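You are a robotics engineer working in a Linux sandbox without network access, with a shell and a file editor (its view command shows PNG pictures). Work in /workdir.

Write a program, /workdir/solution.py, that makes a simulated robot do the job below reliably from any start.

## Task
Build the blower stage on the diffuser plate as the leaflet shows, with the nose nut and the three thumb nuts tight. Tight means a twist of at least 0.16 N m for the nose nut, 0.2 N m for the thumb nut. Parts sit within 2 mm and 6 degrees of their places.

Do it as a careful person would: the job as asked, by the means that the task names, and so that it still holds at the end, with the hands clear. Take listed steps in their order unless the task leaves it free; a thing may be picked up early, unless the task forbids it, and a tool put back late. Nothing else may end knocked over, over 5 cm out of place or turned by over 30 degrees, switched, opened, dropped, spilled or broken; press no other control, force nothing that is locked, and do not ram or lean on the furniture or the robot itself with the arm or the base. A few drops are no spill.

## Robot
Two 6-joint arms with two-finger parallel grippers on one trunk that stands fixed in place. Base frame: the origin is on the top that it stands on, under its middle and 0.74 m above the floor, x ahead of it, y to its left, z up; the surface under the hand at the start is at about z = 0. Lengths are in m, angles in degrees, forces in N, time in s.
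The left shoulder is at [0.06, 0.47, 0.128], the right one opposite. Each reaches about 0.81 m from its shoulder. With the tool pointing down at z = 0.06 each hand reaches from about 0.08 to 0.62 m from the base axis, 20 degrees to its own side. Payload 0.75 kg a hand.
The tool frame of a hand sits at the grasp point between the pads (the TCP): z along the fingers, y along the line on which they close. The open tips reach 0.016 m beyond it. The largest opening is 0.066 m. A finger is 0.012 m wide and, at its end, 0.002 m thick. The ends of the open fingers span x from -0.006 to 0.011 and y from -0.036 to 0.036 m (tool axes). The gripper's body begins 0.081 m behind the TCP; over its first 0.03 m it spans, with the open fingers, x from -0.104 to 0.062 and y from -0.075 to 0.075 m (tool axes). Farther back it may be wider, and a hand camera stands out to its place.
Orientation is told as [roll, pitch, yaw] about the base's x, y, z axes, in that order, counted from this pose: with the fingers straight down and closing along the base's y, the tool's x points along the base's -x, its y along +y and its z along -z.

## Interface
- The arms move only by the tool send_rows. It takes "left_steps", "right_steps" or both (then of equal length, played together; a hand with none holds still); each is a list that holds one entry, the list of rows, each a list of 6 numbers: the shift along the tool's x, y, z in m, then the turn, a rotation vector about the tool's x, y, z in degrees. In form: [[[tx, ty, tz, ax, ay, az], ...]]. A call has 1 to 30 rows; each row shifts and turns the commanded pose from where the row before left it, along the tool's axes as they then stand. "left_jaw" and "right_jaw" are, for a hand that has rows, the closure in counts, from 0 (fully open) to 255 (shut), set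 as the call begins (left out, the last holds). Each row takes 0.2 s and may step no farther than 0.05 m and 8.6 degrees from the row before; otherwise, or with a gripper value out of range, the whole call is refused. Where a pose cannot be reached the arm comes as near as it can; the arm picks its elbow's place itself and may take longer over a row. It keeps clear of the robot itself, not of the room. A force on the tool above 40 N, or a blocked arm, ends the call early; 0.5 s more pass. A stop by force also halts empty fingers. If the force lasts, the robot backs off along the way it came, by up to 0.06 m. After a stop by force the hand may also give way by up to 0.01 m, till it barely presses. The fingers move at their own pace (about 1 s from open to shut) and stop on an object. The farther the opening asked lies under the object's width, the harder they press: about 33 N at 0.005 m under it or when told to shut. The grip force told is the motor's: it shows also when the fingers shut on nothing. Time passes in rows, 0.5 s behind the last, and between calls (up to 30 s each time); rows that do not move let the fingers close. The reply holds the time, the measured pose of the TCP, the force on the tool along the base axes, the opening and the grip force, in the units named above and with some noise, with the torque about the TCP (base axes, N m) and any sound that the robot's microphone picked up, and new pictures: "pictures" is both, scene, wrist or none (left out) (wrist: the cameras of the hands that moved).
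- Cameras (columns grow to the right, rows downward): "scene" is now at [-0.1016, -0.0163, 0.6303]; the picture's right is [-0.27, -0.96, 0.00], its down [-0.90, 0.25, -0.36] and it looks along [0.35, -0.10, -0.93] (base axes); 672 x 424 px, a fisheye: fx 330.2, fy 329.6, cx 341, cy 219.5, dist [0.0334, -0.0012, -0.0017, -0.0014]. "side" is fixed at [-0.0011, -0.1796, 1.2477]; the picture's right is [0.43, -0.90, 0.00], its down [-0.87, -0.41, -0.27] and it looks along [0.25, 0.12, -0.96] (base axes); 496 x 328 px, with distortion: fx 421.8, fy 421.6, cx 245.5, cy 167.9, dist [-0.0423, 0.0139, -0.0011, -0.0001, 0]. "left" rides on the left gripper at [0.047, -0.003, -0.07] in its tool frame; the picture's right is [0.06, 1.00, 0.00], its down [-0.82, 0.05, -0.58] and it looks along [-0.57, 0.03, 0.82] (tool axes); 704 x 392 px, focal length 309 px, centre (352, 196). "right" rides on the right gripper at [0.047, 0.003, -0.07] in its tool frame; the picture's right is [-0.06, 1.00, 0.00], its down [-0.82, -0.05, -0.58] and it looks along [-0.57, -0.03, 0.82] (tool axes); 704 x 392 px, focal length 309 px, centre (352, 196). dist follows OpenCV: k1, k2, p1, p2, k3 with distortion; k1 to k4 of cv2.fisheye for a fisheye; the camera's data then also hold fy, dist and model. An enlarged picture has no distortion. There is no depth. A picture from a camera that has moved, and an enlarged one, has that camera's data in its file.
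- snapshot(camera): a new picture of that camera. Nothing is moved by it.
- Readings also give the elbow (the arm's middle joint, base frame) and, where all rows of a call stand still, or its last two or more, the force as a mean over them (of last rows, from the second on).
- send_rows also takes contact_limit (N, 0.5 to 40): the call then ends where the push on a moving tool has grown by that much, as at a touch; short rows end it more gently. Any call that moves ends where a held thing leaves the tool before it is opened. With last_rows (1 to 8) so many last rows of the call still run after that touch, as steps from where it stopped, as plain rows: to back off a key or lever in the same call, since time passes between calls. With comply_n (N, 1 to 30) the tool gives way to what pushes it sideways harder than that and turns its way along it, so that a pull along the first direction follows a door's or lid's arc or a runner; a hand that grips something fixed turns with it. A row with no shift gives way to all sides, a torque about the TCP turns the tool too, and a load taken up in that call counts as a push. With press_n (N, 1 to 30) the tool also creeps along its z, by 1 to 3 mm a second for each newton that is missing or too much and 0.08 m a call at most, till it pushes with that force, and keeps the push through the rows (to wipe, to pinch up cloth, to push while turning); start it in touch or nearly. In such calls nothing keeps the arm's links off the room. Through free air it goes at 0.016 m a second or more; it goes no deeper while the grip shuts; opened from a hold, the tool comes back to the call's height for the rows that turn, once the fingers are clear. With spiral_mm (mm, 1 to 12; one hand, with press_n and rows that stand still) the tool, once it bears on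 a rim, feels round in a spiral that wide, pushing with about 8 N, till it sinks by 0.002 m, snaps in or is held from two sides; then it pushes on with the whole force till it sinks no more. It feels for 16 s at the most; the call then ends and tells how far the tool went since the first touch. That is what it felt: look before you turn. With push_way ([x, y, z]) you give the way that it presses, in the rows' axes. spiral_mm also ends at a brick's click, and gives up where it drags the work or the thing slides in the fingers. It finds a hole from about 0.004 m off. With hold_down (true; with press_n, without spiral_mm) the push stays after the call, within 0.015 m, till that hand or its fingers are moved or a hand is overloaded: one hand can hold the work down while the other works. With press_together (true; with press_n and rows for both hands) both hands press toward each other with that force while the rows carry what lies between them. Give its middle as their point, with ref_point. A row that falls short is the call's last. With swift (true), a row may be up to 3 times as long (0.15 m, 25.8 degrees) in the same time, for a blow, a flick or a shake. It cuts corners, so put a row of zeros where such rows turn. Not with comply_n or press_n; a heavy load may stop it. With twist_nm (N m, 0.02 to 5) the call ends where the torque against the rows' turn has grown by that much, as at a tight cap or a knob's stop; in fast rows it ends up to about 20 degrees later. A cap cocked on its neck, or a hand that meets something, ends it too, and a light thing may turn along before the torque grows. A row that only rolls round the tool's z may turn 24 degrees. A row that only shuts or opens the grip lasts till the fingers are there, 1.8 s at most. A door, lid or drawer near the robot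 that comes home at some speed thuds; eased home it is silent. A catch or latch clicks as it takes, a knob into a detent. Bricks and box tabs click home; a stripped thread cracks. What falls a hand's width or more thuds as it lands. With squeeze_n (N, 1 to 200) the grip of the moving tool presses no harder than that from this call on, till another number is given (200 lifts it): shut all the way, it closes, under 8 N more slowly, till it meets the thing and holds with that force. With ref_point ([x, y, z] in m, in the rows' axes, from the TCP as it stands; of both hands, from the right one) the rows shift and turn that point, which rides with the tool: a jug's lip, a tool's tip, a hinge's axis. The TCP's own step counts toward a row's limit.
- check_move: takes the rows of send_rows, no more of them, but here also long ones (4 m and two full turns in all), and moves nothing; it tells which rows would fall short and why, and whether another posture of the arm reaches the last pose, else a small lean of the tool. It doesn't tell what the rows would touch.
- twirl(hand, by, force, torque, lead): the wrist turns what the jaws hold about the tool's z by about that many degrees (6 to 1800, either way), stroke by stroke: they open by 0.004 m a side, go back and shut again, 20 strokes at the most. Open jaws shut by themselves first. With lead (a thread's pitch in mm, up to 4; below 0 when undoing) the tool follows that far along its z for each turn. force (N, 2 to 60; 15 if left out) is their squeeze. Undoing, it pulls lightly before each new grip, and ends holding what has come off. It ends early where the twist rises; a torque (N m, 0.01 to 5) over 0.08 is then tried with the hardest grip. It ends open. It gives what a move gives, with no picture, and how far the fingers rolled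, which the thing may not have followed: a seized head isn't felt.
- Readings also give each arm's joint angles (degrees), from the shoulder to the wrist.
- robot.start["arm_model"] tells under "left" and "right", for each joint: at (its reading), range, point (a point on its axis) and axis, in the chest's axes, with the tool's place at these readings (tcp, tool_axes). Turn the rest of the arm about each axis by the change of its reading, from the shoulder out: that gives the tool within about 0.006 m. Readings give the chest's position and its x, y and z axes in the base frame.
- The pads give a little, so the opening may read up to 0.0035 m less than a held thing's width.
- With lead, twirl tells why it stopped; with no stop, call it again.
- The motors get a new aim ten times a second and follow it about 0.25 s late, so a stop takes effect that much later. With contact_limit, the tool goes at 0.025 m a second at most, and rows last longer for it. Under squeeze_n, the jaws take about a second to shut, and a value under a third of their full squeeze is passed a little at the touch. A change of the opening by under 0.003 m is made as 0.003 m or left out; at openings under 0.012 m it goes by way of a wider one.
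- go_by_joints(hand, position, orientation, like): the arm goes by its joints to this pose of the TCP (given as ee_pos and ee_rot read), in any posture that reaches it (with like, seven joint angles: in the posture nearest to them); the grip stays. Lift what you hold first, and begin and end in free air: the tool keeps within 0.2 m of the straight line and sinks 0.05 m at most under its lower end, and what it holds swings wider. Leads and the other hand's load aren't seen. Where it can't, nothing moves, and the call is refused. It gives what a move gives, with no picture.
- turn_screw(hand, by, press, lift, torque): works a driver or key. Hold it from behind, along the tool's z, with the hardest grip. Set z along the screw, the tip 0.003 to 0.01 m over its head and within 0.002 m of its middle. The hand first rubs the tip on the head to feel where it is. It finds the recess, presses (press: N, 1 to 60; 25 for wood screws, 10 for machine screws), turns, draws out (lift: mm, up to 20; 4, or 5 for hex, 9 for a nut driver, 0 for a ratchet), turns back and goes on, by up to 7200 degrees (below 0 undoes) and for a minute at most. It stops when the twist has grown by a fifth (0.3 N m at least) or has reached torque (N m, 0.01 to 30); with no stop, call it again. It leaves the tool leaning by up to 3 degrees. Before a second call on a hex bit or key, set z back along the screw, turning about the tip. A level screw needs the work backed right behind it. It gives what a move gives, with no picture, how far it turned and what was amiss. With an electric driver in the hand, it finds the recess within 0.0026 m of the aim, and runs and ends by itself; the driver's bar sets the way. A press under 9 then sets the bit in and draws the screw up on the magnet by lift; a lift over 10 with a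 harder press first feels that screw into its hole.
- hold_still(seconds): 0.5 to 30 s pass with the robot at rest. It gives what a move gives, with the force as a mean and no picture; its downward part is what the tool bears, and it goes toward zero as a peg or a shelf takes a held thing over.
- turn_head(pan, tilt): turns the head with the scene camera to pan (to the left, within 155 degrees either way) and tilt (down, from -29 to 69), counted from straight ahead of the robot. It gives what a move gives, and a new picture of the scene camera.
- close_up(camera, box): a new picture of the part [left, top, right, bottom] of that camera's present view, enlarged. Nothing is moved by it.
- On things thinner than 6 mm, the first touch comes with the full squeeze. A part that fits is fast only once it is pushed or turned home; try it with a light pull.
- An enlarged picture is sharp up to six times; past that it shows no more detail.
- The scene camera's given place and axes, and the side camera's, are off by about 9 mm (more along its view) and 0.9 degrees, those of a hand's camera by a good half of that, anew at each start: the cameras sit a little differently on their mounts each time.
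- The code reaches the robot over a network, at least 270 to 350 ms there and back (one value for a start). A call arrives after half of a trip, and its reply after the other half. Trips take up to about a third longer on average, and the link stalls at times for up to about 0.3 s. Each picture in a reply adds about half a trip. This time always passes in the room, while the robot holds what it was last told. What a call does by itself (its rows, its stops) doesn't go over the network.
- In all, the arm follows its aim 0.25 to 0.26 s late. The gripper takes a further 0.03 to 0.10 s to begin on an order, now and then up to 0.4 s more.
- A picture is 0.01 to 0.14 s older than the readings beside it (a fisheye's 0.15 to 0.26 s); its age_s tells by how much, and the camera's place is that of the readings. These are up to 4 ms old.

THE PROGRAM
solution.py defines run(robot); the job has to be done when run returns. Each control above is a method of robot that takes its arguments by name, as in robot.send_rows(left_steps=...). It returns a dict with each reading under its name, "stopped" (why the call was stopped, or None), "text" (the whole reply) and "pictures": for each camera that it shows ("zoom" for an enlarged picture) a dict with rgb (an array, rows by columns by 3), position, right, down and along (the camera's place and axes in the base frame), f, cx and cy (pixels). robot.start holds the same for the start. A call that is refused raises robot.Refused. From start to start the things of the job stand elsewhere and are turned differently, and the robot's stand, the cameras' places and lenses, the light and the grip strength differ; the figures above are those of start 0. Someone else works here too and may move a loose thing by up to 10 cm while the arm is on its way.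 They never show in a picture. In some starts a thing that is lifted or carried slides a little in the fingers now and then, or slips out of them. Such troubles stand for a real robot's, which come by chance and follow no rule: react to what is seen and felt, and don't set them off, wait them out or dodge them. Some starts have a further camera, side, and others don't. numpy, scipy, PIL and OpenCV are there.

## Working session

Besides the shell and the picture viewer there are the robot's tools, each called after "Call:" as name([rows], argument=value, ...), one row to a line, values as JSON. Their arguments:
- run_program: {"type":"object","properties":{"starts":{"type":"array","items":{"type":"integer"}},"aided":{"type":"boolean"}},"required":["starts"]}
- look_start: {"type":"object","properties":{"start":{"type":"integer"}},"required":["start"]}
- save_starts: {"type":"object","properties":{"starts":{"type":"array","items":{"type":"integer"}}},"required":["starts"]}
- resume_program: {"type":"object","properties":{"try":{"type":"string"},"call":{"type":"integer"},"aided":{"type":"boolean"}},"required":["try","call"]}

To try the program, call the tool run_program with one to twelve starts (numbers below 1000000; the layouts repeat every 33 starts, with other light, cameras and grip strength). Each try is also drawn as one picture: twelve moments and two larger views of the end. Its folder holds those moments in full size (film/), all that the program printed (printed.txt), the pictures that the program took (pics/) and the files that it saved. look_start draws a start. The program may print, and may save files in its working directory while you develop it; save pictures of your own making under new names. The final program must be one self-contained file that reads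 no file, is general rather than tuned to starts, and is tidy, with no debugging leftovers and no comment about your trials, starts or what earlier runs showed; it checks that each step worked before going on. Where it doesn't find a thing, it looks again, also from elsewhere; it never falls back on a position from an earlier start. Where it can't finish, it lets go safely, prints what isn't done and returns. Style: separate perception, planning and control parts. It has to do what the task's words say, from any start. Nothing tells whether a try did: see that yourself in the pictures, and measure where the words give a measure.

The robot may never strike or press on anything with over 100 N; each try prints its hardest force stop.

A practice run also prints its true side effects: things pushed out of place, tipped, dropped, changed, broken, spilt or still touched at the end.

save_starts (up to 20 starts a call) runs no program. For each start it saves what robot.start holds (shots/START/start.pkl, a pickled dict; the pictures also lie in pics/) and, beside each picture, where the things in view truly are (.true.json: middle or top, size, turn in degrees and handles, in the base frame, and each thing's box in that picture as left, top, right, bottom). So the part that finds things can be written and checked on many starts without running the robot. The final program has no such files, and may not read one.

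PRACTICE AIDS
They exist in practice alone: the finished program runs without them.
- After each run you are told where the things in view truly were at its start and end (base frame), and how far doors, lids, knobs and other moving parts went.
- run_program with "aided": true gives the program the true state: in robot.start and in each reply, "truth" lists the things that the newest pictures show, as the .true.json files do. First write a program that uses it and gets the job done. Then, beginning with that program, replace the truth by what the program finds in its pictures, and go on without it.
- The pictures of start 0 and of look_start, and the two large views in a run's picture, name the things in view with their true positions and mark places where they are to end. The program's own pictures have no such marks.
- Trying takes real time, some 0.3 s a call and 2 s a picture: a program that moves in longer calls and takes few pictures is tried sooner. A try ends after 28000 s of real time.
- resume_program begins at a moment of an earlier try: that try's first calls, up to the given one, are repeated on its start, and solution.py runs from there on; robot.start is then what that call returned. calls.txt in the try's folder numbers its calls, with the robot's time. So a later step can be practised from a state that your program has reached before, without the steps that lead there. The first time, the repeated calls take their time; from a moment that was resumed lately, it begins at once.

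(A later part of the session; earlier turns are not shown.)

```bash
cd /workdir && cat src/a_base.py src/b_parts.py src/h_ctrl.py
```

```text
"""Builds the blower stage on the diffuser plate."""
import functools
import math

import cv2
import numpy as np
from scipy.ndimage import gaussian_filter1d
from scipy.optimize import least_squares
from scipy.spatial import ConvexHull
from scipy.spatial.transform import Rotation

MM = 1e-3
DEG = math.pi / 180
UP = np.array([0.0, 0.0, 1.0])


class Trouble(Exception):
    """A step did not work. The place, if there is one, is where a part was lost sight of."""

    def __init__(self, message, place=None):
        super().__init__(message)
        self.place = place


# ======================================================================================
# Geometry. Poses are 4 x 4 matrices; lengths are in m and angles in radians.
# ======================================================================================

def rot(vector):
    return cv2.Rodrigues(np.asarray(vector, float))[0]


def rotvec(matrix):
    return Rotation.from_matrix(matrix).as_rotvec()


def rot_x(angle):
    c, s = math.cos(angle), math.sin(angle)
    return np.array([[1, 0, 0], [0, c, -s], [0, s, c]])


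def rot_y(angle):
    c, s = math.cos(angle), math.sin(angle)
    return np.array([[c, 0, s], [0, 1, 0], [-s, 0, c]])


def rot_z(angle):
    c, s = math.cos(angle), math.sin(angle)
    return np.array([[c, -s, 0], [s, c, 0], [0, 0, 1]])


def pose(rotation=None, position=(0, 0, 0)):
    matrix = np.eye(4)
    if rotation is not None:
        matrix[:3, :3] = rotation
    matrix[:3, 3] = position
    return matrix


def inverse(frame):
    return pose(frame[:3, :3].T, -frame[:3, :3].T @ frame[:3, 3])


def transform(frame, points):
    return np.asarray(points, float) @ frame[:3, :3].T + frame[:3, 3]


def nudged(frame, step):
    """The frame after a shift step[:3] and a turn step[3:], both in its own axes."""
    return frame @ pose(rot(step[3:]), step[:3])


def step_between(first, second):
    """The step that nudges the first frame into the second."""
    change = inverse(first) @ second
    return np.r_[change[:3, 3], rotvec(change[:3, :3])]


def shifted(frame, shift):
    return pose(frame[:3, :3], frame[:3, 3] + shift)


def raised(frame, height):
    return shifted(frame, UP * height)


def heading(angle):
    return np.array([math.cos(angle), math.sin(angle), 0.0])


def yaw_of(frame):
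    return math.atan2(frame[1, 0], frame[0, 0])


def tilt_of(frame):
    return math.acos(np.clip(frame[2, 2], -1, 1))


def is_upright(frame):
    return tilt_of(frame) < 45 * DEG


def is_lying(frame):
    return 45 * DEG <= tilt_of(frame) < 135 * DEG


def wrap(angle, period=2 * math.pi):
    return (angle + period / 2) % period - period / 2


def unit(vectors):
    return vectors / np.maximum(np.linalg.norm(vectors, axis=-1, keepdims=True), 1e-12)


def circle(radius, height, count):
    angles = np.arange(count) * 2 * math.pi / count
    return np.c_[radius * np.cos(angles), radius * np.sin(angles), np.full(count, height)]


def drum(radius, height):
    """The corners of an upright cylinder."""
    return np.vstack([circle(radius, 0, 24), circle(radius, height, 24)])


def box(xs, ys, zs):
    """The corners of a box, which is given in mm."""
    return np.array([[x, y, z] for x in xs for y in ys for z in zs]) * MM


FINGERS_DOWN = np.diag([-1.0, 1.0, -1.0])


def tool_down(position, yaw, lean=0.0):
    """A tool pose with the fingers down, leant about their closing line."""
    return pose(rot_z(yaw) @ FINGERS_DOWN @ rot_y(lean), position)


def border(corners, spacing, margin=1.2 * MM):
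    """Points along a closed polygon, and the way that it runs at each."""
    return joined([line(a, b, spacing, margin) for a, b in zip(corners, np.roll(corners, -1, 0))])


def line(first, second, spacing, margin):
    length = np.linalg.norm(second - first)
    margin = min(margin, length / 3)
    steps = np.linspace(margin, length - margin, max(2, round(length / spacing)))
    return first + unit(second - first) * steps[:, None], np.tile(unit(second - first), (len(steps), 1))


def ring(radius, height, count):
    """Points along a level circle, anticlockwise, and the way that it runs at each."""
    points = circle(radius, height, count)
    return points, unit(np.cross(UP, points))


def joined(lines):
    return tuple(np.vstack(column) for column in zip(*lines))


def wedge(length, thin, thick, height=0.0):
    """The corners of a wedge, anticlockwise; its thick end points along x."""
    return np.array([[length / 2, -thick / 2, height], [length / 2, thick / 2, height],
                     [-length / 2, thin / 2, height], [-length / 2, -thin / 2, height]])


# ======================================================================================
# The things. The plate's frame is the world: its origin is on the bench under the shaft,
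# and its x points to a stud. A part's origin is the middle of its underside.
# ======================================================================================

class Turned:
    """A part that is round about its z. Its profile is given as (radius, height) in mm."""

    CELL = 0.1 * MM

    def __init__(self, profile, rims, tiers=()):
        self.profile = np.array(profile, float) * MM
        self.radius, self.height = self.profile.max(0)
        self.lines = [ring(r, z, int(np.clip(r / (0.3 * MM), 24, 96))) for r, z in self.profile[list(rims)]]
        self.hull = np.vstack([circle(r, z, 20) for r, z in self.profile])
        self.hull = self.hull[ConvexHull(self.hull).vertices]
        self.tiers = [drum(r * MM, z * MM) for r, z in tiers] or [self.hull]
        self.pieces = [self.hull]
        section = np.zeros((round(self.height / self.CELL) + 5, round(self.radius / self.CELL) + 3), np.uint8)
        cv2.fillPoly(section, [np.round((self.profile / self.CELL + [0, 2]) * 16).astype(np.int32)], 1, shift=4)
        self.section = cv2.erode(section, np.ones((3, 3), np.uint8))

    def edges(self, eye):
        """The rims and the outline that are seen from a point: their points and their ways."""
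        lines = list(self.lines)
        distance, bearing = math.hypot(eye[0], eye[1]), math.atan2(eye[1], eye[0])
        for (r0, z0), (r1, z1) in zip(self.profile, self.profile[1:]):
            if z1 - z0 > 1.9 * MM:
                cosine = (r0 + (r1 - r0) * (eye[2] - z0) / (z1 - z0)) / max(distance, MM)
                for side in (-1, 1) if abs(cosine) < 1 else ():
                    way = heading(bearing + side * math.acos(cosine))
                    lines.append(line(way * r0 + UP * z0, way * r1 + UP * z1, 1.5 * MM, 0.8 * MM))
        points, ways = joined(lines)
        rays = points[:, None] + unit(eye - points)[:, None] * np.geomspace(0.4 * MM, 80 * MM, 30)[:, None]
        rows = np.clip(rays[..., 2] / self.CELL + 2.5, 0, self.section.shape[0] - 1).astype(int)
        columns = np.clip(np.hypot(rays[..., 0], rays[..., 1]) / self.CELL + 0.5,
                          0, self.section.shape[1] - 1).astype(int)
        seen = ~self.section[rows, columns].any(1)
        return points[seen], ways[seen]


def sleeve(bore, radius, height):
    return Turned([(bore, 1), (bore + 1, 0), (radius - 1, 0), (radius, 1), (radius, height - 1),
                   (radius - 1, height), (bore + 1, height), (bore, height - 1)], [0, 2, 3, 4, 5, 6, 7])


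class Impeller(Turned):
    """A disc with a hub. Its blades count toward its outline only."""

    def __init__(self):
        super().__init__([(4.3, 0), (40, 0), (40, 4), (20, 8), (10, 22), (9, 32), (9, 45), (8, 46), (4.3, 46)],
                         [2, 6, 7, 8], [(41, 32), (9, 46)])
        self.pieces = [np.vstack([self.hull, circle(39 * MM, 14 * MM, 20), circle(22 * MM, 32 * MM, 20)])]


class Shroud(Turned):
    """A disc with a neck, and three lugs for the studs."""

    def __init__(self):
        super().__init__([(40, 0), (80, 0), (80, 5.9), (38, 5.9), (27, 18), (27, 45), (26, 46), (24.2, 46),
                          (24, 18)], [2, 5, 7], [(80, 6), (38, 18), (27, 46)])
        top = 5.9 * MM
        points, ways = self.lines[0]
        between = abs(wrap(np.arctan2(points[:, 1], points[:, 0]), 120 * DEG)) > 13 * DEG
        self.lines[0] = points[between], ways[between]
        points, ways = ring(12.1 * MM, top, 24)
        outer = points[:, 0] > 4 * MM
        lug = joined([ring(3.2 * MM, top, 12), (points[outer], ways[outer])]
                     + [line(np.array([3.8, 11.5 * side, 5.9]) * MM, np.array([-14, 15.5 * side, 5.9]) * MM,
                             2.5 * MM, 2 * MM) for side in (-1, 1)])
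        for stud in STUDS:
            seat = pose(rot_z(math.atan2(stud[1], stud[0])), stud)
            self.lines.append((transform(seat, lug[0]), lug[1] @ seat[:3, :3].T))
            self.tiers.append(transform(seat, np.vstack([drum(12.1 * MM, top), drum(15.5 * MM, top) - [16 * MM, 0, 0]])))
        self.pieces = self.tiers[:1] + self.tiers[2:]
        self.hull = np.vstack(self.tiers[3:] + [self.hull])
        self.hull = self.hull[ConvexHull(self.hull).vertices]
        self.radius = STUD_CIRCLE + 12.1 * MM


class Vane:
    """A wedge with chamfered top and bottom edges."""

    def __init__(self):
        self.radius, self.height = 20 * MM, 21 * MM
        inner, outer = np.array([36.3, 2.35, 10]) * MM, np.array([38, 4, 12]) * MM
        rings = [wedge(*inner), wedge(*outer, 1.25 * MM), wedge(*outer, 19.75 * MM), wedge(*inner, 21 * MM)]
        self.lines = joined([border(corners, 1.8 * MM) for corners in rings]
                            + [line(a, b, 1.8 * MM, 1.2 * MM) for a, b in zip(rings[1], rings[2])])
        self.hull = np.vstack(rings)
        self.tiers = self.pieces = [self.hull]
        self.faces = ConvexHull(self.hull).equations

    def edges(self, eye):
        points, ways = self.lines
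        ahead = points + unit(eye - points) * 0.5 * MM
        seen = (ahead @ self.faces[:, :3].T + self.faces[:, 3]).max(1) > 0
        return points[seen], ways[seen]


class Kind:
    """A kind of part.

    Its width and the fingertips' height (in mm) tell where it is held. Its seats are where it belongs, its
    entries the heights at which it has to be in line on the way down, its attitudes the ways that it can rest.
    A nut's thread is its pitch and the twist at which it is tight.
    """

    def __init__(self, name, shape, colour, width, tips, seats, entries, tipped=(), thread=None):
        self.name, self.shape, self.colour, self.thread = name, shape, colour, thread
        self.width, self.tips = width * MM, tips * MM
        self.seats, self.entries = seats, entries
        self.attitudes = [pose(turn, -UP * (shape.hull @ turn[2]).min()) for turn in (np.eye(3), *tipped)]

    def at_rest(self, frame):
        """Where a part comes to rest if it is let go at a pose: it tips about its lowest point."""
        up = max((frame[:3, :3] @ attitude[2, :3] for attitude in self.attitudes), key=lambda way: way[2])
        if is_lying(frame) and isinstance(self.shape, Turned):
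            up = unit(UP - frame[:3, 2] * frame[2, 2])
        corners = transform(frame, self.shape.hull)
        foot = corners[corners[:, 2].argmin()]
        axis = np.cross(up, UP)
        frame = pose(rot(unit(axis) * math.asin(np.linalg.norm(axis))), foot) @ pose(None, -foot) @ frame
        return raised(frame, -transform(frame, self.shape.hull)[:, 2].min())


PLATE_TOP = 50 * MM
PLATE_RADIUS = 106 * MM
BORE_RADIUS, BORE_FLOOR = 42.85 * MM, 32 * MM
FLANGE_TOP, SHAFT_TOP, STUD_TOP = 35.5 * MM, 102.4 * MM, 89.5 * MM
POCKET_CORNERS = wedge(38.8 * MM, 4.72 * MM, 12.89 * MM)
POCKET_DEPTH = 6 * MM
POCKETS = [pose(rot_z((55.05 + 40 * k) * DEG), 60.4 * MM * heading((40 * k - 2.3) * DEG) + UP * PLATE_TOP)
           for k in range(9)]
STUD_CIRCLE = 94.05 * MM
STUDS = [STUD_CIRCLE * heading(120 * DEG * k) for k in range(3)]

COLLAR_TOP, HUB_TOP, SPACER_TOP, LUG_TOP = 45.7 * MM, 91.8 * MM, 66 * MM, 72 * MM
ON_ITS_SIDE, UPSIDE_DOWN = rot_y(90 * DEG), rot_y(180 * DEG)
THREAD_TURNS = 6


def on_shaft(height):
    return [pose(None, UP * height)]


def on_studs(height):
    return [pose(None, stud + UP * height) for stud in STUDS]


VANE = Kind("diffuser vane", Vane(), "brass", 38, 10, [raised(pocket, -POCKET_DEPTH) for pocket in POCKETS],
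            [PLATE_TOP], [rot_x(90 * DEG) @ rot_z(6 * DEG)])
COLLAR = Kind("shaft collar", sleeve(4.33, 11, 10), "grey", 22, 3, on_shaft(FLANGE_TOP), [SHAFT_TOP], [ON_ITS_SIDE])
SEAL = Kind("labyrinth seal", sleeve(12.33, 20.5, 12), "orange", 41, 4, on_shaft(BORE_FLOOR),
            [COLLAR_TOP, FLANGE_TOP], [ON_ITS_SIDE])
IMPELLER = Kind("impeller", Impeller(), "grey", 18, 36, on_shaft(COLLAR_TOP), [SHAFT_TOP])
NOSE_NUT = Kind("nose nut", Turned([(4.2, 1), (5.2, 0), (10, 0), (11.35, 1.1), (11.35, 12), (10.8, 13.2), (10, 16.5),
                                    (8.2, 20), (5.3, 23.5), (2.7, 25.5), (0, 26.3), (0, 13), (4.2, 13)], range(5)),
                "red", 22, 3, on_shaft(HUB_TOP), [SHAFT_TOP], [ON_ITS_SIDE], (1.25 * MM, 0.16))
SPACER = Kind("spacer sleeve", sleeve(3.35, 8, 16), "grey", 16, 5, on_studs(PLATE_TOP), [STUD_TOP], [ON_ITS_SIDE])
SHROUD = Kind("inlet shroud", Shroud(), "blue", 54, 28, on_shaft(SPACER_TOP), [STUD_TOP])
THUMB_NUT = Kind("thumb nut", Turned([(3.3, 0), (8, 0), (8, 5), (13, 5), (13, 14), (12, 15), (4.35, 15), (3.3, 14)],
                                     [0, 1, 3, 4, 5, 6, 7]), "grey", 26, 5, on_studs(LUG_TOP), [STUD_TOP],
                 [ON_ITS_SIDE, UPSIDE_DOWN], (1.0 * MM, 0.2))
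KINDS = [VANE, COLLAR, SEAL, IMPELLER, NOSE_NUT, SPACER, SHROUD, THUMB_NUT]

PLATE_BODIES = ([box((-105, 105), (-105, 105), (0, 18)), drum(BORE_RADIUS, BORE_FLOOR), drum(4 * MM, SHAFT_TOP)]
                + [drum(3 * MM, STUD_TOP) + stud for stud in STUDS]
                + [np.array([radius * heading(angle + side * 7.5 * DEG) + UP * height for side in (-1, 0, 1)
                             for radius in (BORE_RADIUS, PLATE_RADIUS) for height in (0, PLATE_TOP)])
                   for angle in np.arange(0, 360, 15) * DEG])
LEAFLET_WIDTH = 430 * MM
LEAFLET_SLABS = [box((0.575 * z - 3, 310 - 0.575 * z), (-222, 222), (z, z + 10)) for z in range(0, 270, 10)]

# The robot's feet and its mast, as upright cylinders in its base frame: x, y, radius and height.
ROBOT_POSTS = np.array([(0.06, side, *size) for side in (-0.47, 0.47) for size in ((0.104, 0.01), (0.066, 0.15))]
                       + [(0.007, 0, 0.05, 0.01), (0.007, 0, 0.03, 0.06)]
                       + [(0.007 - 0.17 * z, 0, 0.022, z + 0.05) for z in np.arange(0.05, 0.6, 0.05)])

# The gripper, in the tool frame. A finger's y counts outward from its tip's inner face.
FULL_OPENING = 66 * MM
TIPS = np.array([3.8, 0, 15.5]) * MM
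FINGER_BLADE = np.array([[x, y, z] for z, xs, ys in ((16, (-1.5, 9.8), (0, 2.2)), (-42, (-18, 21), (3.5, 22)))
                         for x in xs for y in ys]) * MM
FINGER_ROOT = np.array([[x, y, z] for x in (-20, 22) for y in (4, 58) for z in (-39, -60)]) * MM


def fingers(tool, opening):
    """The convex pieces of the two fingers."""
    return [transform(tool, (piece + [0, opening / 2, 0]) * [1, side, 1])
            for piece in (FINGER_BLADE, FINGER_ROOT) for side in (-1, 1)]


def block(xs, ys, zs, spacing=18):
    """Points on the faces of a box, which is given in mm."""
    axes = [np.linspace(*span, 2 + int((span[1] - span[0]) / spacing)) for span in (xs, ys, zs)]
    grid = np.stack(np.meshgrid(*axes), -1).reshape(-1, 3)
    return grid[((grid == grid.min(0)) | (grid == grid.max(0))).any(1)] * MM


@functools.lru_cache(None)
def finger_cloud(opening):
    """Points on the fingers, close enough together that no stud passes between them."""
    tip, knee = FINGER_BLADE[:4], FINGER_BLADE[4:]
    finger = np.vstack([border((tip + (knee - tip) * share)[[0, 1, 3, 2]], 5 * MM, 0)[0]
                        for share in np.linspace(0, 1, 9) ** 1.5] + [block((-20, 22), (4, 46), (-50, -42), 9)])
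    return np.vstack([(finger + [0, opening / 2, 0]) * [1, side, 1] for side in (-1, 1)])


HAND_CLOUD = np.vstack([block((-104, 62), (-75, 75), (-111, -81)), block((30, 70), (-24, 24), (-100, -62)),
                        block((-45, 45), (-45, 45), (-230, -125))])
HAND_CAMERA = {"rgb": np.zeros((392, 704, 3), np.float32), "f": 309, "cx": 352, "cy": 196}

# ======================================================================================
# Control: one arm, moved by its joints and corrected by its readings.
# ======================================================================================

ROW_SHIFT, ROW_TURN = 0.045, 8.0 * DEG
SHOULDER, WRIST = [1], [3, 4, 5]
SHOULDER_STIFFNESS = 300.0


def trail(joints, ways):
    """How far the soft joints stand from their command after moving these ways (-1, 0 or 1)."""
    wrist = arm_frames(joints)[1]
    reach, forearm = math.hypot(wrist[0], wrist[1]), math.sin(joints[1] + joints[2])
    sag = np.array([0, 2.7 * reach, 0.48 * forearm, 0, 0, 0])
    friction = np.array([0.15, 0.15 + 2.0 * reach, 0.7, 0.22, 0.22, 0.22])
    return np.radians(sag - ways * friction)


class Arm:
    """Moves one arm. Poses that go in and out are true poses in the plate's frame."""

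    def __init__(self, robot, side):
        self.robot, self.side = robot, side
        start = robot.start
        self.signs = np.array([-1, 1, 1, -1, 1, -1]) if side == "left" else np.ones(6)
        self.shoulder = pose(None, np.add(start["chest position"], start["arm_model"][side]["point"][1]))
        self.model = ArmModel(side, self.shoulder)
        self.parking = backward(tool_down([0.19, 0.03 if side == "left" else -0.03, 0.12], 0))
        self.mounts = []
        self._note(start)
        self.aim = forward(self.joints)

    def _note(self, reply):
        angles = Rotation.from_euler("xyz", reply[self.side + "_ee_rot"], degrees=True)
        told = pose(angles.as_matrix() @ FINGERS_DOWN, reply[self.side + "_ee_pos"])
        joints = backward(inverse(self.shoulder) @ told)
        if joints is None:
            joints = np.radians(np.delete(reply[self.side + "_joint angles"], 2)) * self.signs
        self.joints, self.opening, self.reply = joints, reply[self.side + "_opening"], reply
        if self.side in reply.get("pictures", {}):
            seat = inverse(told) @ told_camera(reply["pictures"][self.side])
            self.mounts.append(step_between(self.model.rough_mount, seat))

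    @property
    def tool(self):
        return self.model.tool(self.joints)

    def anchor(self, joints):
        """Sets the command to a known posture. Tells whether the robot took it."""
        told = self.shoulder @ forward(joints)
        angles = Rotation.from_matrix(told[:3, :3] @ FINGERS_DOWN).as_euler("xyz", degrees=True)
        try:
            self._note(self.robot.go_by_joints(hand=self.side, position=told[:3, 3].tolist(),
                                               orientation=angles.tolist(),
                                               like=np.insert(np.degrees(joints * self.signs), 2, 0).tolist()))
        except self.robot.Refused:
            return False
        self.aim = forward(self.joints if self.reply["stopped"] else joints)
        return not self.reply["stopped"]

    def _send(self, rows, **options):
        """Sends rows. A call that ends early leaves the command unknown, so it is then set anew."""
        self._note(self.robot.send_rows(**{self.side + "_steps": [rows]}, **options))
        reason = self.reply["stopped"] or ("it fell short" if "out of reach" in self.reply["text"] else None)
        if reason:
            self._note(self.robot.hold_still(seconds=0.5))
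            self.aim = forward(self.joints)
            any(self.anchor(backed(self.model, self.resting(), rise)) for rise in (0, 0.004, 0.015))
            raise Trouble(f"the {self.side} arm was stopped: {reason}")

    def command(self, commands, rest=2, pictures=None, **options):
        """Sends joint commands, one a row, and rows that stand still after them."""
        rows = []
        for joints in commands:
            goal = forward(joints)
            while True:
                step = step_between(self.aim, goal)
                pieces = math.ceil(max(np.linalg.norm(step[:3]) / ROW_SHIFT,
                                       np.linalg.norm(step[3:]) / ROW_TURN, 1))
                row = np.r_[(step[:3] / pieces).round(4), (step[3:] / pieces / DEG).round(2)]
                self.aim = nudged(self.aim, np.r_[row[:3], row[3:] * DEG])
                rows.append(row.tolist())
                if pieces == 1:
                    break
        rows += [[0.0] * 6] * rest
        while rows:
            chunk, rows = rows[:30], rows[30:]
            self._send(chunk, **options, **({"pictures": pictures} if pictures and not rows else {}))

    def follow(self, waypoints, pace=0.04, pause=True, **options):
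        """Goes through joint waypoints, at so many metres a row, leading the joints by their trail."""
        commands, here = [], self.joints
        lead = here - backward(self.aim)
        for there in waypoints:
            commands += commands[-1:] if pause else []
            step = step_between(forward(here), forward(there))
            count = math.ceil(max(np.linalg.norm(step[:3]) / pace, abs(there - here).max() / (7 * DEG), 1))
            before = here
            for row in range(1, count + 1):
                joints = blend(here, there, row / count)
                moving = abs(joints - before) > 0.03 * DEG / count
                lead = np.where(moving, trail(joints, np.sign(joints - before)), lead)
                commands.append(joints - lead)
                before = joints
            here = there
        self.command(commands, **options)

    def can_follow(self, waypoints):
        """Whether the robot would let the arm go through these joint waypoints."""
        stops = [self.joints, *waypoints]
        poses = [self.aim] + [forward(blend(a, b, (k + 1) / (28 // len(waypoints))))
                              for a, b in zip(stops, stops[1:]) for k in range(28 // len(waypoints))]
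        rows = [(step_between(a, b) / [1, 1, 1, DEG, DEG, DEG]).tolist() for a, b in zip(poses, poses[1:])]
        return "fall short" not in self.robot.check_move(**{self.side + "_steps": [rows]})["text"]

    def reach(self, tool):
        joints = self.model.joints(tool)
        if joints is None:
            raise Trouble(f"a pose is out of the {self.side} arm's reach")
        return joints

    def lever(self):
        """How far the tool stands out from the shoulder."""
        return np.linalg.norm(forward(self.joints)[:2, 3])

    def resting(self):
        """The command at which no joint is driven against its friction."""
        return self.joints - trail(self.joints, np.zeros(6))

    def relax(self):
        self.command([self.resting()], rest=0)

    def solve(self, held, goal, free):
        """Changes the free joints so as to bring a held frame to the goal's place and heading."""
        def miss(joints):
            frame = self.model.tool(joints) @ held
            turn = rotvec(frame[:3, :3] @ goal[:3, :3].T)[2]
            return np.r_[frame[:3, 3] - goal[:3, 3], turn * 20 * MM][[2] if free == SHOULDER else slice(4)]

        joints = self.joints.copy()
        for _ in range(3):
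            errors = miss(joints)
            slopes = np.stack([(miss(joints + step) - errors) / 1e-5 for step in np.eye(6)[free] * 1e-5], 1)
            joints[free] -= np.linalg.lstsq(slopes, errors, rcond=None)[0]
        return joints

    def line_up(self, held, goal, tolerance):
        """Trims the wrist till the shoulder alone would bring a held frame to the goal."""
        limits = np.array([1, 1, 4]) * tolerance / HAND
        command, lead = self.resting(), np.full(3, 0.12 * DEG)
        for _ in range(12):
            before = self.joints[3:]
            errors = self.solve(held, goal, SHOULDER + WRIST)[3:] - before
            off = abs(errors) > limits
            if not off.any():
                return
            if abs(errors).max() > 8 * DEG:
                raise Trouble(f"the {self.side} arm is not where it was sent")
            command[3:] = before + off * (errors + np.sign(errors) * lead)
            self.command([command], rest=0)
            lead = np.where(off & (abs(self.joints[3:] - before) < 0.1 * DEG), lead + 0.08 * DEG, 0.12 * DEG)

    def sink(self, held, height, slack, force):
        """Lowers a held frame by the shoulder alone, to within some slack of a height or till it bears a force.

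        Gives the height reached.
        """
        command, overdrive = self.resting(), -np.inf
        limit = force * self.lever() / SHOULDER_STIFFNESS
        for attempt in range(12):
            frame = self.tool @ held
            if frame[2, 3] < height + slack or overdrive > limit:
                break
            edge = trail(self.joints, np.ones(6))[1]
            wanted = self.solve(held, raised(frame, height - frame[2, 3]), SHOULDER)[1] - edge
            first = command.copy()
            first[1] = max(command[1], self.joints[1] - edge)
            command[1] = wanted if attempt == 0 else first[1] + np.clip(wanted - first[1], 0.17 * DEG, 0.35 * DEG)
            count = max(1, math.ceil((command[1] - first[1]) / (0.65 * DEG)))
            self.command([first + (command - first) * (row + 1) / count for row in range(count)], rest=0)
            overdrive = command[1] - (self.joints[1] - edge)
        return (self.tool @ held)[2, 3]

    def holds_fast(self):
        """Tells by a light pull whether what the fingers hold is fast."""
        self.relax()
        height, command = self.tool[2, 3], self.resting()
        command[1] = self.joints[1] - trail(self.joints, -np.ones(6))[1] - 8 * self.lever() / SHOULDER_STIFFNESS
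        self.command([command], rest=1)
        rise = self.tool[2, 3] - height
        self.relax()
        return rise < 2.2 * MM

    def slide(self, goal, pace=0.015, **options):
        """Moves the tool along a straight line."""
        start = self.tool
        step = step_between(start, goal)
        count = max(1, math.ceil(np.linalg.norm(step[:3]) / 0.03))
        self.follow([self.reach(nudged(start, step * (k + 1) / count)) for k in range(count)], pace, False, **options)

    def _closure(self, opening):
        return {self.side + "_jaw": round(255 * (1 - np.clip(opening / FULL_OPENING, 0, 1)))}

    def jaws(self, opening, **options):
        self.command([], rest=1, **self._closure(opening), **options)

    def roll(self, opening, angle, pace=22 * DEG, **options):
        """Sets the fingers, and then turns the last joint alone to an angle."""
        turn = angle - backward(self.aim)[5]
        count = max(1, math.ceil(abs(turn) / pace))
        row = round(turn / count / DEG, 2)
        self.aim = self.aim @ pose(rot_z(row * count * DEG))
        self._send([[0.0] * 6] + [[0.0] * 5 + [row]] * count, **self._closure(opening), **options)

    @property
    def twist(self):
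        """The torque with which the hand is turning something clockwise."""
        return -np.dot(self.reply[self.side + "_ft_torque"], forward(self.joints)[:3, 2])

    def view(self, box):
        """An enlarged picture of a part of the hand camera's view."""
        return self._view(self.robot.close_up(camera=self.side, box=[int(b) for b in box])["pictures"]["zoom"])

    def last_view(self):
        """The picture that came with the last move."""
        return self._view(self.reply["pictures"][self.side])

    def _view(self, picture):
        seat = nudged(self.model.rough_mount, np.mean(self.mounts, 0))
        joints = backward(inverse(self.shoulder) @ told_camera(picture) @ inverse(seat))
        view = View(picture, self.model.camera(self.joints if joints is None else joints))
        view.joints = self.joints if joints is None else joints
        return view
```

```bash
cd /workdir && cat src/g_plan.py src/c_kin.py
```

```text
# ======================================================================================
# Planning: free room, paths, and where to look from.
# ======================================================================================

class Relief:
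    """The height of whatever stands on the bench, widened by each of three margins."""

    CORNER, SIZE = np.array([-0.65, -0.95]), np.array([1300, 1900])
    TIGHT, ROOMY, WIDE = range(3)
    MARGINS = (1.2, 5, 14)

    def __init__(self, bench, without=None):
        things = bench.fixed_bodies() + [body for part in bench.loose if part is not without for body in part.bodies()]
        bodies = [(body, 1.0) for body in things] + [(body, 0.0) for body in bench.robot_bodies()]
        self.heights = np.zeros((3, *self.SIZE[::-1]), np.int16)
        for body, share in sorted(bodies, key=lambda entry: entry[0][:, 2].max()):
            outline = cv2.convexHull(np.round((body[:, :2] - self.CORNER) / MM).astype(np.int32))
            top = math.ceil(body[:, 2].max() / MM - 0.2)
            for layer, margin in zip(self.heights, self.MARGINS):
                cv2.fillConvexPoly(layer, outline, top)
                cv2.polylines(layer, [outline], True, top, max(1, round(2 * margin * share)))

    def height(self, points, margin):
        cells = np.clip(np.round((points[..., :2] - self.CORNER) / MM).astype(int), 0, self.SIZE - 1)
        return self.heights[margin, cells[..., 1], cells[..., 0]] * MM

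    def gap(self, points, margin):
        """How far the lowest of these points stays above what is under it."""
        return (points[..., 2] - self.height(points, margin)).min()

    def admits(self, tool, opening, margin):
        """Whether the hand can stand at a pose next to things."""
        return (self.gap(transform(tool, finger_cloud(opening)), margin) > 0.9 * MM
                and self.gap(transform(tool, HAND_CLOUD), margin + 1) > (4 + 6 * margin) * MM)


def comfortable(joints):
    """Whether a posture keeps away from the joints' ends and from the wrist's dead point."""
    return (joints is not None and 19 * DEG < joints[2] < 166 * DEG and abs(joints[3]) < 110 * DEG
            and 25 * DEG < joints[4] < 119 * DEG and abs(joints[5]) < 166 * DEG)


def backed(model, joints, rise):
    """The posture in which the shoulder alone has raised the tool by some height."""
    joints, goal = joints.copy(), model.tool(joints)[2, 3] + rise
    for _ in range(3):
        joints[1] -= (goal - model.tool(joints)[2, 3]) / max(np.linalg.norm(forward(joints)[:2, 3]), 0.15)
    return joints


def above(model, joints, rise):
    """The posture some height above another: straight up where the arm reaches that."""
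    if rise <= 0:
        return joints
    straight = model.joints(raised(model.tool(joints), rise))
    return straight if comfortable(straight) else backed(model, joints, rise)


def withdrawn(model, joints, distance):
    """The posture from which the tool comes along its fingers to another."""
    straight = model.joints(nudged(model.tool(joints), [0, 0, -distance, 0, 0, 0]))
    return straight if comfortable(straight) else above(model, joints, distance)


def between(first, second, pace=0.015):
    """The postures on the way from one to another."""
    travel = np.linalg.norm(forward(first)[:3, 3] - forward(second)[:3, 3]) + 0.12 * abs(second - first).max()
    return [blend(first, second, share) for share in np.linspace(0, 1, 2 + int(travel / pace))]


def find_path(relief, model, start, goal, opening, load=None):
    """Waypoints that lead up from one posture, across, and down to another. The load is a cloud in the tool frame."""
    cloud = np.vstack([HAND_CLOUD, finger_cloud(opening)[::3]] + ([] if load is None else [load]))

    def free(first, second):
        for joints in between(first, second):
            _, elbow, wrist = model.links(joints)
            if (relief.gap(transform(model.tool(joints), cloud), Relief.WIDE) < 16 * MM
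                    or relief.gap(np.linspace(elbow, wrist, 12)[4:], Relief.WIDE) < 45 * MM):
                return False
        return True

    def lifted(joints, height):
        return above(model, joints, height - transform(model.tool(joints), cloud)[:, 2].min())

    def drawn_in(joints, height):
        shoulder, elbow = shoulder_and_elbow(0.3, height + 0.1)
        return np.array([joints[0], shoulder, elbow, 0, math.pi - shoulder - elbow, joints[5]])

    for detour in (False, True):
        for height in (0.06, 0.08, 0.11, 0.14, 0.18, 0.24):
            ends = lifted(start, height), lifted(goal, height)
            stops = [ends[0], *(drawn_in(end, height) for end in ends if detour), ends[1]]
            if all(free(a, b) for a, b in zip(stops, stops[1:])):
                stops = [start, *stops, goal]
                return [b for a, b in zip(stops, stops[1:]) if abs(b - a).max() > 1e-6]
    return None


def bearing(model, point):
    """The direction from an arm's shoulder to a point."""
    return math.atan2(point[1] - model.base[1, 3], point[0] - model.base[0, 3])


def looking_at(model, point, distance, turn, lean, row=-0.3):
    """The posture in which the hand's camera has a point above the fingertips in its picture, or None."""
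    tool = tool_down(np.zeros(3), bearing(model, point) + turn, lean)
    camera = tool @ model.mount
    joints = model.joints(shifted(tool, point - camera[:3, :3] @ unit(np.array([0, row, 1])) * distance - camera[:3, 3]))
    return joints if comfortable(joints) and joints[2] > 25 * DEG else None


def in_free_air(relief, model, joints, room):
    tool = model.tool(joints)
    cloud = transform(tool, np.vstack([HAND_CLOUD, finger_cloud(FULL_OPENING)[::3]]))
    return relief.gap(cloud, Relief.WIDE) > room and np.linalg.norm(tool[:2, 3] - model.base[:2, 3]) > 0.19


def plate_postures(relief, model, count):
    """Postures that show the plate to the hand's camera and differ as much as they can."""
    choices = [looking_at(model, UP * PLATE_TOP, distance, turn * DEG, lean * DEG, row)
               for lean in (0, -20, 20, -35) for turn in (0, 45, -45, 90, -90, 135, -135)
               for distance in (0.24, 0.28) for row in (-0.3, -0.1)]
    choices = [joints for joints in choices if joints is not None and in_free_air(relief, model, joints, 0.045)]
    chosen, weights = choices[:1], np.array([2, 1, 1, 1.5, 1.5, 0.7])
    while 0 < len(chosen) < count:
        chosen.append(max(choices, key=lambda a: min(np.linalg.norm((a - b) * weights) for b in chosen)))
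    return chosen


class Survey:
    """Picks postures from which the hand cameras see the places that are not accounted for yet."""

    def __init__(self, bench, models, hint, phase):
        grid = np.mgrid[-0.06:0.7:0.02, -0.78:0.79:0.02].reshape(2, -1).T
        in_reach = np.hypot(grid[:, 0] - 0.06, abs(grid[:, 1]) - 0.47) < 0.72
        places = transform(bench.base, np.c_[grid, np.zeros(len(grid))][in_reach])
        self.relief = Relief(bench)
        self.places = places[(self.relief.height(places, Relief.ROOMY) == 0) & bench.on_mat(places, 0.01)]
        self.wanted = np.exp(-np.linalg.norm(self.places, axis=1) / 0.4)
        if hint is not None:
            self.wanted += 30 * np.exp(-(np.linalg.norm((self.places - hint)[:, :2], axis=1) / 0.1) ** 2)
        self.choices = [(side, joints, self.shown(model.camera(joints), model.tool(joints)))
                        for side, model in models.items() for joints in self.postures(model, phase)]

    def postures(self, model, phase):
        postures = [model.joints(tool_down(model.base[:3, 3] * [1, 1, 0] + heading(way) * reach + UP * height,
                                           way + turn * DEG, lean * DEG))
                    for way in (np.arange(-110, 111, 20) + wrap(phase, 20)) * DEG
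                    for turn in np.arange(-140, 141, 70) + wrap(4 * phase, 50) for lean in (15, -10)
                    for reach, height in ((0.21, 0.24), (0.3, 0.24), (0.39, 0.24), (0.47, 0.24), (0.54, 0.17))]
        return [joints for joints in postures if comfortable(joints) and in_free_air(self.relief, model, joints, 0.04)]

    def shown(self, camera, tool):
        """Which places a camera shows well enough, with room around them for a part."""
        view = View(HAND_CAMERA, camera)
        pixels, rays = view.project(self.places), view.eye - self.places
        good = view.shows(pixels, 24) & (np.linalg.norm(rays, axis=1) < 0.5) & (unit(rays)[:, 2] > 0.66)
        good &= view.sample(view.covered(fingers(tool, FULL_OPENING), 20), pixels[None])[0] == 0
        steps = self.places[good, None] + rays[good, None] * np.linspace(0.02, 0.6, 16)[:, None]
        good[good] = (steps[..., 2] > self.relief.height(steps, Relief.WIDE)).all(1)
        return good

    def note(self, view, tool, clear):
        """Takes in a view, and the mask of its pixels that are accounted for."""
        pixels, shown = view.project(self.places), self.shown(view.camera, tool)
        settled = view.sample(cv2.erode(clear.astype(np.uint8), np.ones((15, 15))), pixels[None])[0] > 0
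        self.wanted[shown] *= 0.6
        self.wanted[settled & view.shows(pixels) & (np.linalg.norm(view.eye - self.places, axis=1) < 0.55)] *= 0.02

    def next_look(self, busy):
        """The arm and the posture that promise most. The arm that is out already is preferred."""
        gains = [self.wanted[shown].sum() * (2 if side == busy else 1) for side, _, shown in self.choices]
        return self.choices.pop(int(np.argmax(gains)))[:2]


# ======================================================================================
# Planning: how to hold a part, and by which stages to bring it to its seat.
# ======================================================================================

LEANS = np.radians([0, -3, -7, -12, -19, -26, -35, 12, 22, 33, -45])
TAKING_UP, STANDING_UP = slice(8, 10), 10
AWKWARD = 25
STROKE = 155 * DEG


def holds(kind, frame):
    """The hand's headings at which a resting part may be held, its width at each, and its order of symmetry."""
    if is_lying(frame):
        return [(spin * DEG, kind.width) for spin in (0, 180)], 1
    if kind is VANE:
        return [(spin * DEG, kind.width if spin % 180 else 10 * MM) for spin in (0, 90, 180, 270)], 1
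    if kind is SHROUD:
        return [(spin * DEG, kind.width) for spin in range(30, 360, 60)], 3
    return [(spin * DEG, kind.width) for spin in range(0, 360, 30)], 12


def pinch_of(kind):
    """Where the fingertips hold a kind of part. A nut is held on the axis about which the hand rolls."""
    return np.array([2.0 if kind.thread else 3.8, 0, 13]) * MM


def grasp(kind, frame, spin, lean):
    """The tool pose in which the fingertips hold a resting part."""
    if is_upright(frame):
        yaw, height = yaw_of(frame), kind.tips + (2.5 + 3 * abs(math.sin(lean))) * MM
    elif is_lying(frame):
        yaw, height = math.atan2(frame[1, 2], frame[0, 2]), max(8 * MM, kind.tips + 4 * MM * bool(kind.thread))
    else:
        yaw, height = yaw_of(frame), kind.shape.height - 6 * MM
    tool = tool_down(np.zeros(3), yaw + spin, lean)
    tool = shifted(tool, transform(frame, UP * height) - tool[:3, :3] @ pinch_of(kind))
    return raised(tool, max(0, 1.5 * MM - transform(tool, FINGER_BLADE[:4])[:, 2].min()))


def wound_back(model, kind, seat):
    """The hand's attitude over a nut's seat: with a whole stroke ahead of it, and leant as its reach needs."""
    top = raised(seat, kind.entries[0] - seat[2, 3] + 3 * MM)
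    for lean in np.arange(0, -9, -0.5) * DEG:
        joints = model.joints(grasp(kind, top, bearing(model, seat[:3, 3]) - yaw_of(seat), lean))
        if comfortable(joints) and joints[2] > 24 * DEG:
            return model.tool(np.r_[joints[:5], -STROKE])[:3, :3]
    raise Trouble(f"the {kind.name}'s seat is out of reach")


def fit_hand(relief, tool, width, nudges=()):
    """Fits the open hand round a part: with room, else tightly, else shifted by one of the nudges.

    Gives the tool's pose, the opening and the cost of this, or None.
    """
    ways = [(tool, 18 * MM, Relief.ROOMY, 0), (tool, 8 * MM, Relief.TIGHT, 2)]
    sideways = unit(tool[:3, 0] * [1, 1, 0])
    ways += [(shifted(tool, sideways * shift + UP * lift), play * MM, Relief.TIGHT, AWKWARD + 8 - play)
             for play in (8, 5) for shift, lift in nudges]
    for tool, play, margin, cost in ways:
        opening = round(min(width + play, FULL_OPENING), 3)
        if relief.admits(tool, opening, margin):
            return tool, opening, cost
    return None


def nudges_for(kind, width):
    """How far the fingers may stand off a part's middle and above their usual height, to get it out of a corner."""
    shifts = (0, 3.5, -3.5) if width == kind.width else (0, 6, -6, 12, -12)
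    lifts = (0, 4.5) if kind.shape.height - kind.tips > 9 * MM else (0,)
    return [(shift * MM, lift * MM) for lift in lifts for shift in shifts]


class Move:
    """One arm takes a part by one of its holds and brings it to a goal: a seat, or a spot on the mat."""

    def __init__(self, cost, side, part, hold, lean, goal, put):
        self.cost, self.side, self.part, self.lean = cost, side, part, lean
        self.spin, self.width = hold
        self.goal, self.put = goal, put
        self.seats = goal[2, 3] > 0.02


class Planner:
    """Finds the next move for a kind of part. Efforts are tables over the arms, the leans and the holds."""

    STAGE = 4.0

    def __init__(self, bench, models, shunned):
        self.bench, self.models, self.shunned = bench, models, shunned
        self.relief = Relief(bench)

    def effort(self, side, relief, tool, width, rise=0.0, nudges=()):
        """How hard it is for an arm to stand at a pose, and some height above it."""
        model = self.models[side]
        joints = model.joints(tool)
        top = joints if not rise or joints is None else model.joints(raised(tool, rise))
        fit = comfortable(joints) and comfortable(top) and fit_hand(relief, tool, width, nudges)
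        room = self.bench.room_from_robot(*fit[:2]) if fit else 0
        if room < 3 * MM:
            return np.inf
        elbow, roll, bend, spin = np.degrees([min(joints[2], top[2]), *joints[3:]])
        strains = [(38 - elbow) / 12, abs(roll) / 70, (45 - bend) / 15, (bend - 108) / 8, (abs(spin) - 110) / 50,
                   (35 * MM - room) / (12 * MM), abs(math.sin(joints[5])) * rise / 0.06]
        return (np.square(np.maximum(strains, 0)).sum() + fit[2]
                + sum(penalty for arm, other, penalty in self.shunned
                      if arm == side and np.abs(other - tool)[:3].dot([1, 1, 1, 10]).max() < 0.15))

    def efforts(self, kind, frame, relief, rise=0.0, cornered=False):
        return np.array([[[self.effort(side, relief, grasp(kind, frame, spin, lean), width, rise,
                                       nudges_for(kind, width) if cornered else ())
                           + (lean / (25 * DEG)) ** 2 for spin, width in holds(kind, frame)[0]]
                          for lean in LEANS] for side in self.models])

    def take_efforts(self, part):
        relief = Relief(self.bench, part)
        table = self.efforts(part.kind, part.frame, relief)
        return table if table[:, :STANDING_UP].min() < AWKWARD else self.efforts(part.kind, part.frame, relief, 0, True)

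    def seat_efforts(self, kind, seat):
        table = 1.5 * self.efforts(kind, seat, self.relief, kind.entries[0] - seat[2, 3] + 5 * MM)
        table[:, :, [width != kind.width for _, width in holds(kind, seat)[0]]] = np.inf
        if kind.thread:
            table[:, 0] = (table + (LEANS[:, None] / (3 * DEG)) ** 2).min((1, 2))[:, None]
            table[:, 1:] = np.inf
        return table

    def carry(self, part, take, goal, put):
        """The cheapest move that keeps the part's attitude. The goal may be turned by the part's symmetry."""
        choices, order = holds(part.kind, part.frame)
        total = take + np.stack([np.roll(put, -turn * len(choices) // order, -1) for turn in range(order)])
        total[:, :, STANDING_UP] = np.inf
        turn, side, lean, hold = np.unravel_index(total.argmin(), total.shape)
        goal = goal @ pose(rot_z(2 * math.pi * turn / order))
        return Move(total.min(), list(self.models)[side], part, choices[hold], LEANS[lean], goal,
                    grasp(part.kind, goal, choices[hold][0], LEANS[lean]))

    def stand_up(self, part, take, goal, put):
        """The cheapest move that takes a lying part from beyond its top end, and stands it up."""
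        choices, order = holds(part.kind, goal)
        total = take[:, TAKING_UP, :1] + put[:, None, STANDING_UP]
        if order == 1:
            total[:, 0] = total[:, :, [spin != 270 * DEG for spin, _ in choices]] = np.inf
        side, lean, hold = np.unravel_index(total.argmin(), total.shape)
        return Move(total.min() + 1 - lean, list(self.models)[side], part, (0, part.kind.width), LEANS[TAKING_UP][lean],
                    goal, grasp(part.kind, goal, choices[hold][0], LEANS[STANDING_UP]))

    def lay_down(self, part, take, goal, put):
        """The cheapest move that takes a part that is upside down, and lays it on its side."""
        total = take[:, TAKING_UP] + put[:, None, STANDING_UP, :1]
        side, lean, hold = np.unravel_index(total.argmin(), total.shape)
        return Move(total.min() + 1 - lean, list(self.models)[side], part, holds(part.kind, part.frame)[0][hold],
                    LEANS[TAKING_UP][lean], goal, grasp(part.kind, goal, 0, LEANS[STANDING_UP]))

    def spots(self, kind):
        """Free places on the mat: some that both arms reach, and some that are handy for either."""
        places = transform(self.bench.base, np.mgrid[0.08:0.56:0.015, -0.5:0.5:0.015, :1].reshape(3, -1).T)
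        radius = kind.shape.radius + 14 * MM
        around = block(*[(-radius / MM, radius / MM)] * 2, (0, 0), 14)
        around = around[np.linalg.norm(around, axis=1) < 1.1 * radius]
        places = places[(self.relief.height(places[:, None] + around, Relief.WIDE).max(1) == 0)
                        & self.bench.on_mat(places, radius + 0.05)]
        reaches = np.array([np.linalg.norm((places - model.base[:3, 3])[:, :2], axis=1) for model in self.models.values()])
        chosen = []
        for ranks, count in ((reaches.max(0), 8), *((abs(reach - 0.4) + 0.3 * reaches.max(0), 3) for reach in reaches)):
            goal = len(chosen) + count
            for place in places[np.argsort(ranks)]:
                if len(chosen) < goal and all(np.linalg.norm(place - other) > 0.045 for other in chosen):
                    chosen.append(place)
        return chosen

    def plan(self, kind):
        """The cheapest next move, or None."""
        seats = [(seat, self.seat_efforts(kind, seat)) for seat in self.bench.free_seats(kind)]
        takes = [(part, self.take_efforts(part)) for part in self.bench.loose_ones(kind)]
        moves = [self.carry(part, np.where(take < AWKWARD, take, np.inf), *seat)
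                 for part, take in takes if part.upright for seat in seats]
        if not any(move.cost < self.STAGE + 1.5 for move in moves):
            for spot in self.spots(kind):
                moves += self.stages(kind, spot, takes, seats)
        return min((move for move in moves if move.cost < 500), key=lambda move: move.cost, default=None)

    def stages(self, kind, spot, takes, seats):
        """The moves to a spot on the mat, with the cost of what has to follow."""
        moves, far = [], 40 + 100 * np.linalg.norm(spot)
        for yaw in np.arange(0, 360 / holds(kind, np.eye(4))[1], 30) * DEG:
            frame = pose(rot_z(yaw), spot)
            table = self.efforts(kind, frame, self.relief)
            onward = min([far] + [self.carry(Part(kind, frame), table, *seat).cost for seat in seats])
            for part, take in takes:
                if part.upright or is_lying(part.frame):
                    moves.append((self.carry if part.upright else self.stand_up)(part, take, frame, table))
                    moves[-1].cost += onward + self.STAGE
        for part, take in takes:
            for yaw in () if part.upright else np.arange(0, 360, 45) * DEG:
                frame = pose(rot_z(yaw), spot) @ kind.attitudes[1]
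                table = self.efforts(kind, frame, self.relief)
                moves.append((self.carry if is_lying(part.frame) else self.lay_down)(part, take, frame, table))
                moves[-1].cost += table[:, TAKING_UP, 0].min() + 2 * self.STAGE + 12
        return moves

    def unloading(self, side, kind, held):
        """Where an arm can set down what it holds: the part's pose there, and the tool's."""
        choices = []
        for spot in self.spots(kind):
            for attitude in kind.attitudes:
                for yaw in np.arange(0, 360, 30) * DEG:
                    frame = pose(rot_z(yaw), spot) @ attitude
                    tool = frame @ inverse(held)
                    choices.append((self.effort(side, self.relief, tool, kind.width) + 10 * tool[2, 2], frame, tool))
        return min(choices, key=lambda choice: choice[0])[1:]

# ======================================================================================
# Kinematics: the arms as they are read, and as the hand cameras show them to be.
# ======================================================================================

UPPER_ARM = np.array([0.05955, 0.0, 0.3])
FOREARM = 0.3
HAND = 0.1998
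ELBOW_CRANK = math.atan2(UPPER_ARM[0], UPPER_ARM[2])
JOINT_LOW = np.radians([-175, -100, 14, -170, -100, -172])
JOINT_HIGH = np.radians([175, 68, 170, 170, 122, 172])


def arm_frames(joints):
    """The elbow, the wrist and the tool pose, seen from the shoulder."""
    axes = rot_z(joints[0]) @ rot_y(joints[1])
    elbow = axes @ UPPER_ARM
    axes = axes @ rot_y(joints[2])
    wrist = elbow + axes[:, 2] * FOREARM
    axes = axes @ rot_z(joints[3]) @ rot_y(joints[4]) @ rot_z(joints[5])
    return elbow, wrist, pose(axes, wrist + axes[:, 2] * HAND)


def forward(joints):
    return arm_frames(joints)[2]


def shoulder_and_elbow(reach, height):
    """The two joint angles that bring the wrist to this reach and height, or None."""
    upper = np.linalg.norm(UPPER_ARM)
    cosine = (reach ** 2 + height ** 2 - upper ** 2 - FOREARM ** 2) / (2 * upper * FOREARM)
    if abs(cosine) > 1:
        return None
    bend = math.acos(cosine)
    inner = math.atan2(FOREARM * math.sin(bend), upper + FOREARM * math.cos(bend))
    return math.atan2(reach, height) - inner - ELBOW_CRANK, bend + ELBOW_CRANK


def backward(tool):
    """The joints for a tool pose seen from the shoulder, or None."""
    wrist = tool[:3, 3] - tool[:3, 2] * HAND
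    pair = shoulder_and_elbow(math.hypot(wrist[0], wrist[1]), wrist[2])
    if pair is None:
        return None
    waist = math.atan2(wrist[1], wrist[0])
    rest = (rot_z(waist) @ rot_y(sum(pair))).T @ tool[:3, :3]
    return np.array([waist, *pair, math.atan2(rest[1, 2], rest[0, 2]),
                     math.acos(np.clip(rest[2, 2], -1, 1)), math.atan2(rest[2, 1], -rest[2, 0])])


def blend(first, second, share):
    """Joints between two postures, such that the wrist keeps its level and the tool its lean."""
    joints = first + (second - first) * share
    wrist_a, wrist_b = arm_frames(first)[1], arm_frames(second)[1]
    ends = np.array([[math.hypot(w[0], w[1]), w[2]] for w in (wrist_a, wrist_b)])
    pair = shoulder_and_elbow(*(ends[0] + (ends[1] - ends[0]) * share))
    if pair is not None:
        joints[4] += joints[1] + joints[2] - sum(pair)
        joints[1:3] = pair
    return joints


def camera_mount(side):
    """Where a hand's camera is meant to sit in the tool frame."""
    sign = 1 if side == "right" else -1
    along = unit(np.array([-0.574, -0.035 * sign, 0.818]))
    right = unit(np.array([-0.060 * sign, 0.998, 0.001 * sign]))
    down = unit(np.cross(along, right))
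    return pose(np.c_[np.cross(down, along), down, along], [0.0473, 0.0028 * sign, -0.0702])


class ArmModel:
    """Maps an arm's joint readings to true poses in the plate's frame.

    The unknowns are the joints' offsets, their sag, the shoulder's pose and the camera's seat.
    They are fitted to the camera poses that pictures of the plate give.
    """

    SPREAD = np.r_[np.radians([1.5, 1.5, 1.5, 4, 4, 4]), np.radians([0.3, 0.3, 0.3]),
                   [0.015] * 3, np.radians([0.7, 0.7, 1.5]), [0.004] * 3, np.radians([0.5] * 3)]
    FLOOR = np.r_[[0.15 * MM] * 3, [0.04 * DEG] * 3]

    def __init__(self, side, shoulder):
        self.rough_base, self.rough_mount = shoulder, camera_mount(side)
        self.sightings = []
        self._adopt(np.zeros(len(self.SPREAD)))

    def _adopt(self, unknowns):
        self.unknowns = unknowns
        values = unknowns * self.SPREAD
        self.offsets, self.sag = values[:6], values[6:9]
        self.base = nudged(self.rough_base, values[9:15])
        self.mount = nudged(self.rough_mount, values[15:21])

    def _error(self, joints):
        upper, fore = math.sin(joints[1] + ELBOW_CRANK), math.sin(joints[1] + joints[2])
        hand = math.sin(joints[1] + joints[2] + joints[4])
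        return self.offsets + np.array([0, self.sag[0] * (upper + 0.6 * fore), self.sag[1] * fore,
                                        0, self.sag[2] * hand, 0])

    def tool(self, joints):
        return self.base @ forward(joints + self._error(joints))

    def camera(self, joints):
        return self.tool(joints) @ self.mount

    def links(self, joints):
        """The true places of the shoulder, the elbow and the wrist."""
        elbow, wrist, _ = arm_frames(joints + self._error(joints))
        return transform(self.base, [np.zeros(3), elbow, wrist])

    def joints(self, tool):
        """The readings at which the tool truly has this pose, or None if it is out of reach."""
        true = backward(inverse(self.base) @ tool)
        if true is None:
            return None
        joints = true - self._error(true - self._error(true))
        return joints if np.all((joints > JOINT_LOW) & (joints < JOINT_HIGH)) else None

    def learn(self, joints, camera, covariance):
        """Takes in one camera pose, seen at these joint readings, and fits the unknowns anew."""
        weight = np.linalg.cholesky(np.linalg.inv(covariance + np.diag(self.FLOOR ** 2))).T
        self.sightings.append((joints, camera, weight))

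        def misfit(unknowns):
            self._adopt(unknowns)
            return np.concatenate([unknowns] + [w @ step_between(seen, self.camera(q))
                                                for q, seen, w in self.sightings])

        self._adopt(least_squares(misfit, self.unknowns, loss="soft_l1", f_scale=3, max_nfev=8).x)
```

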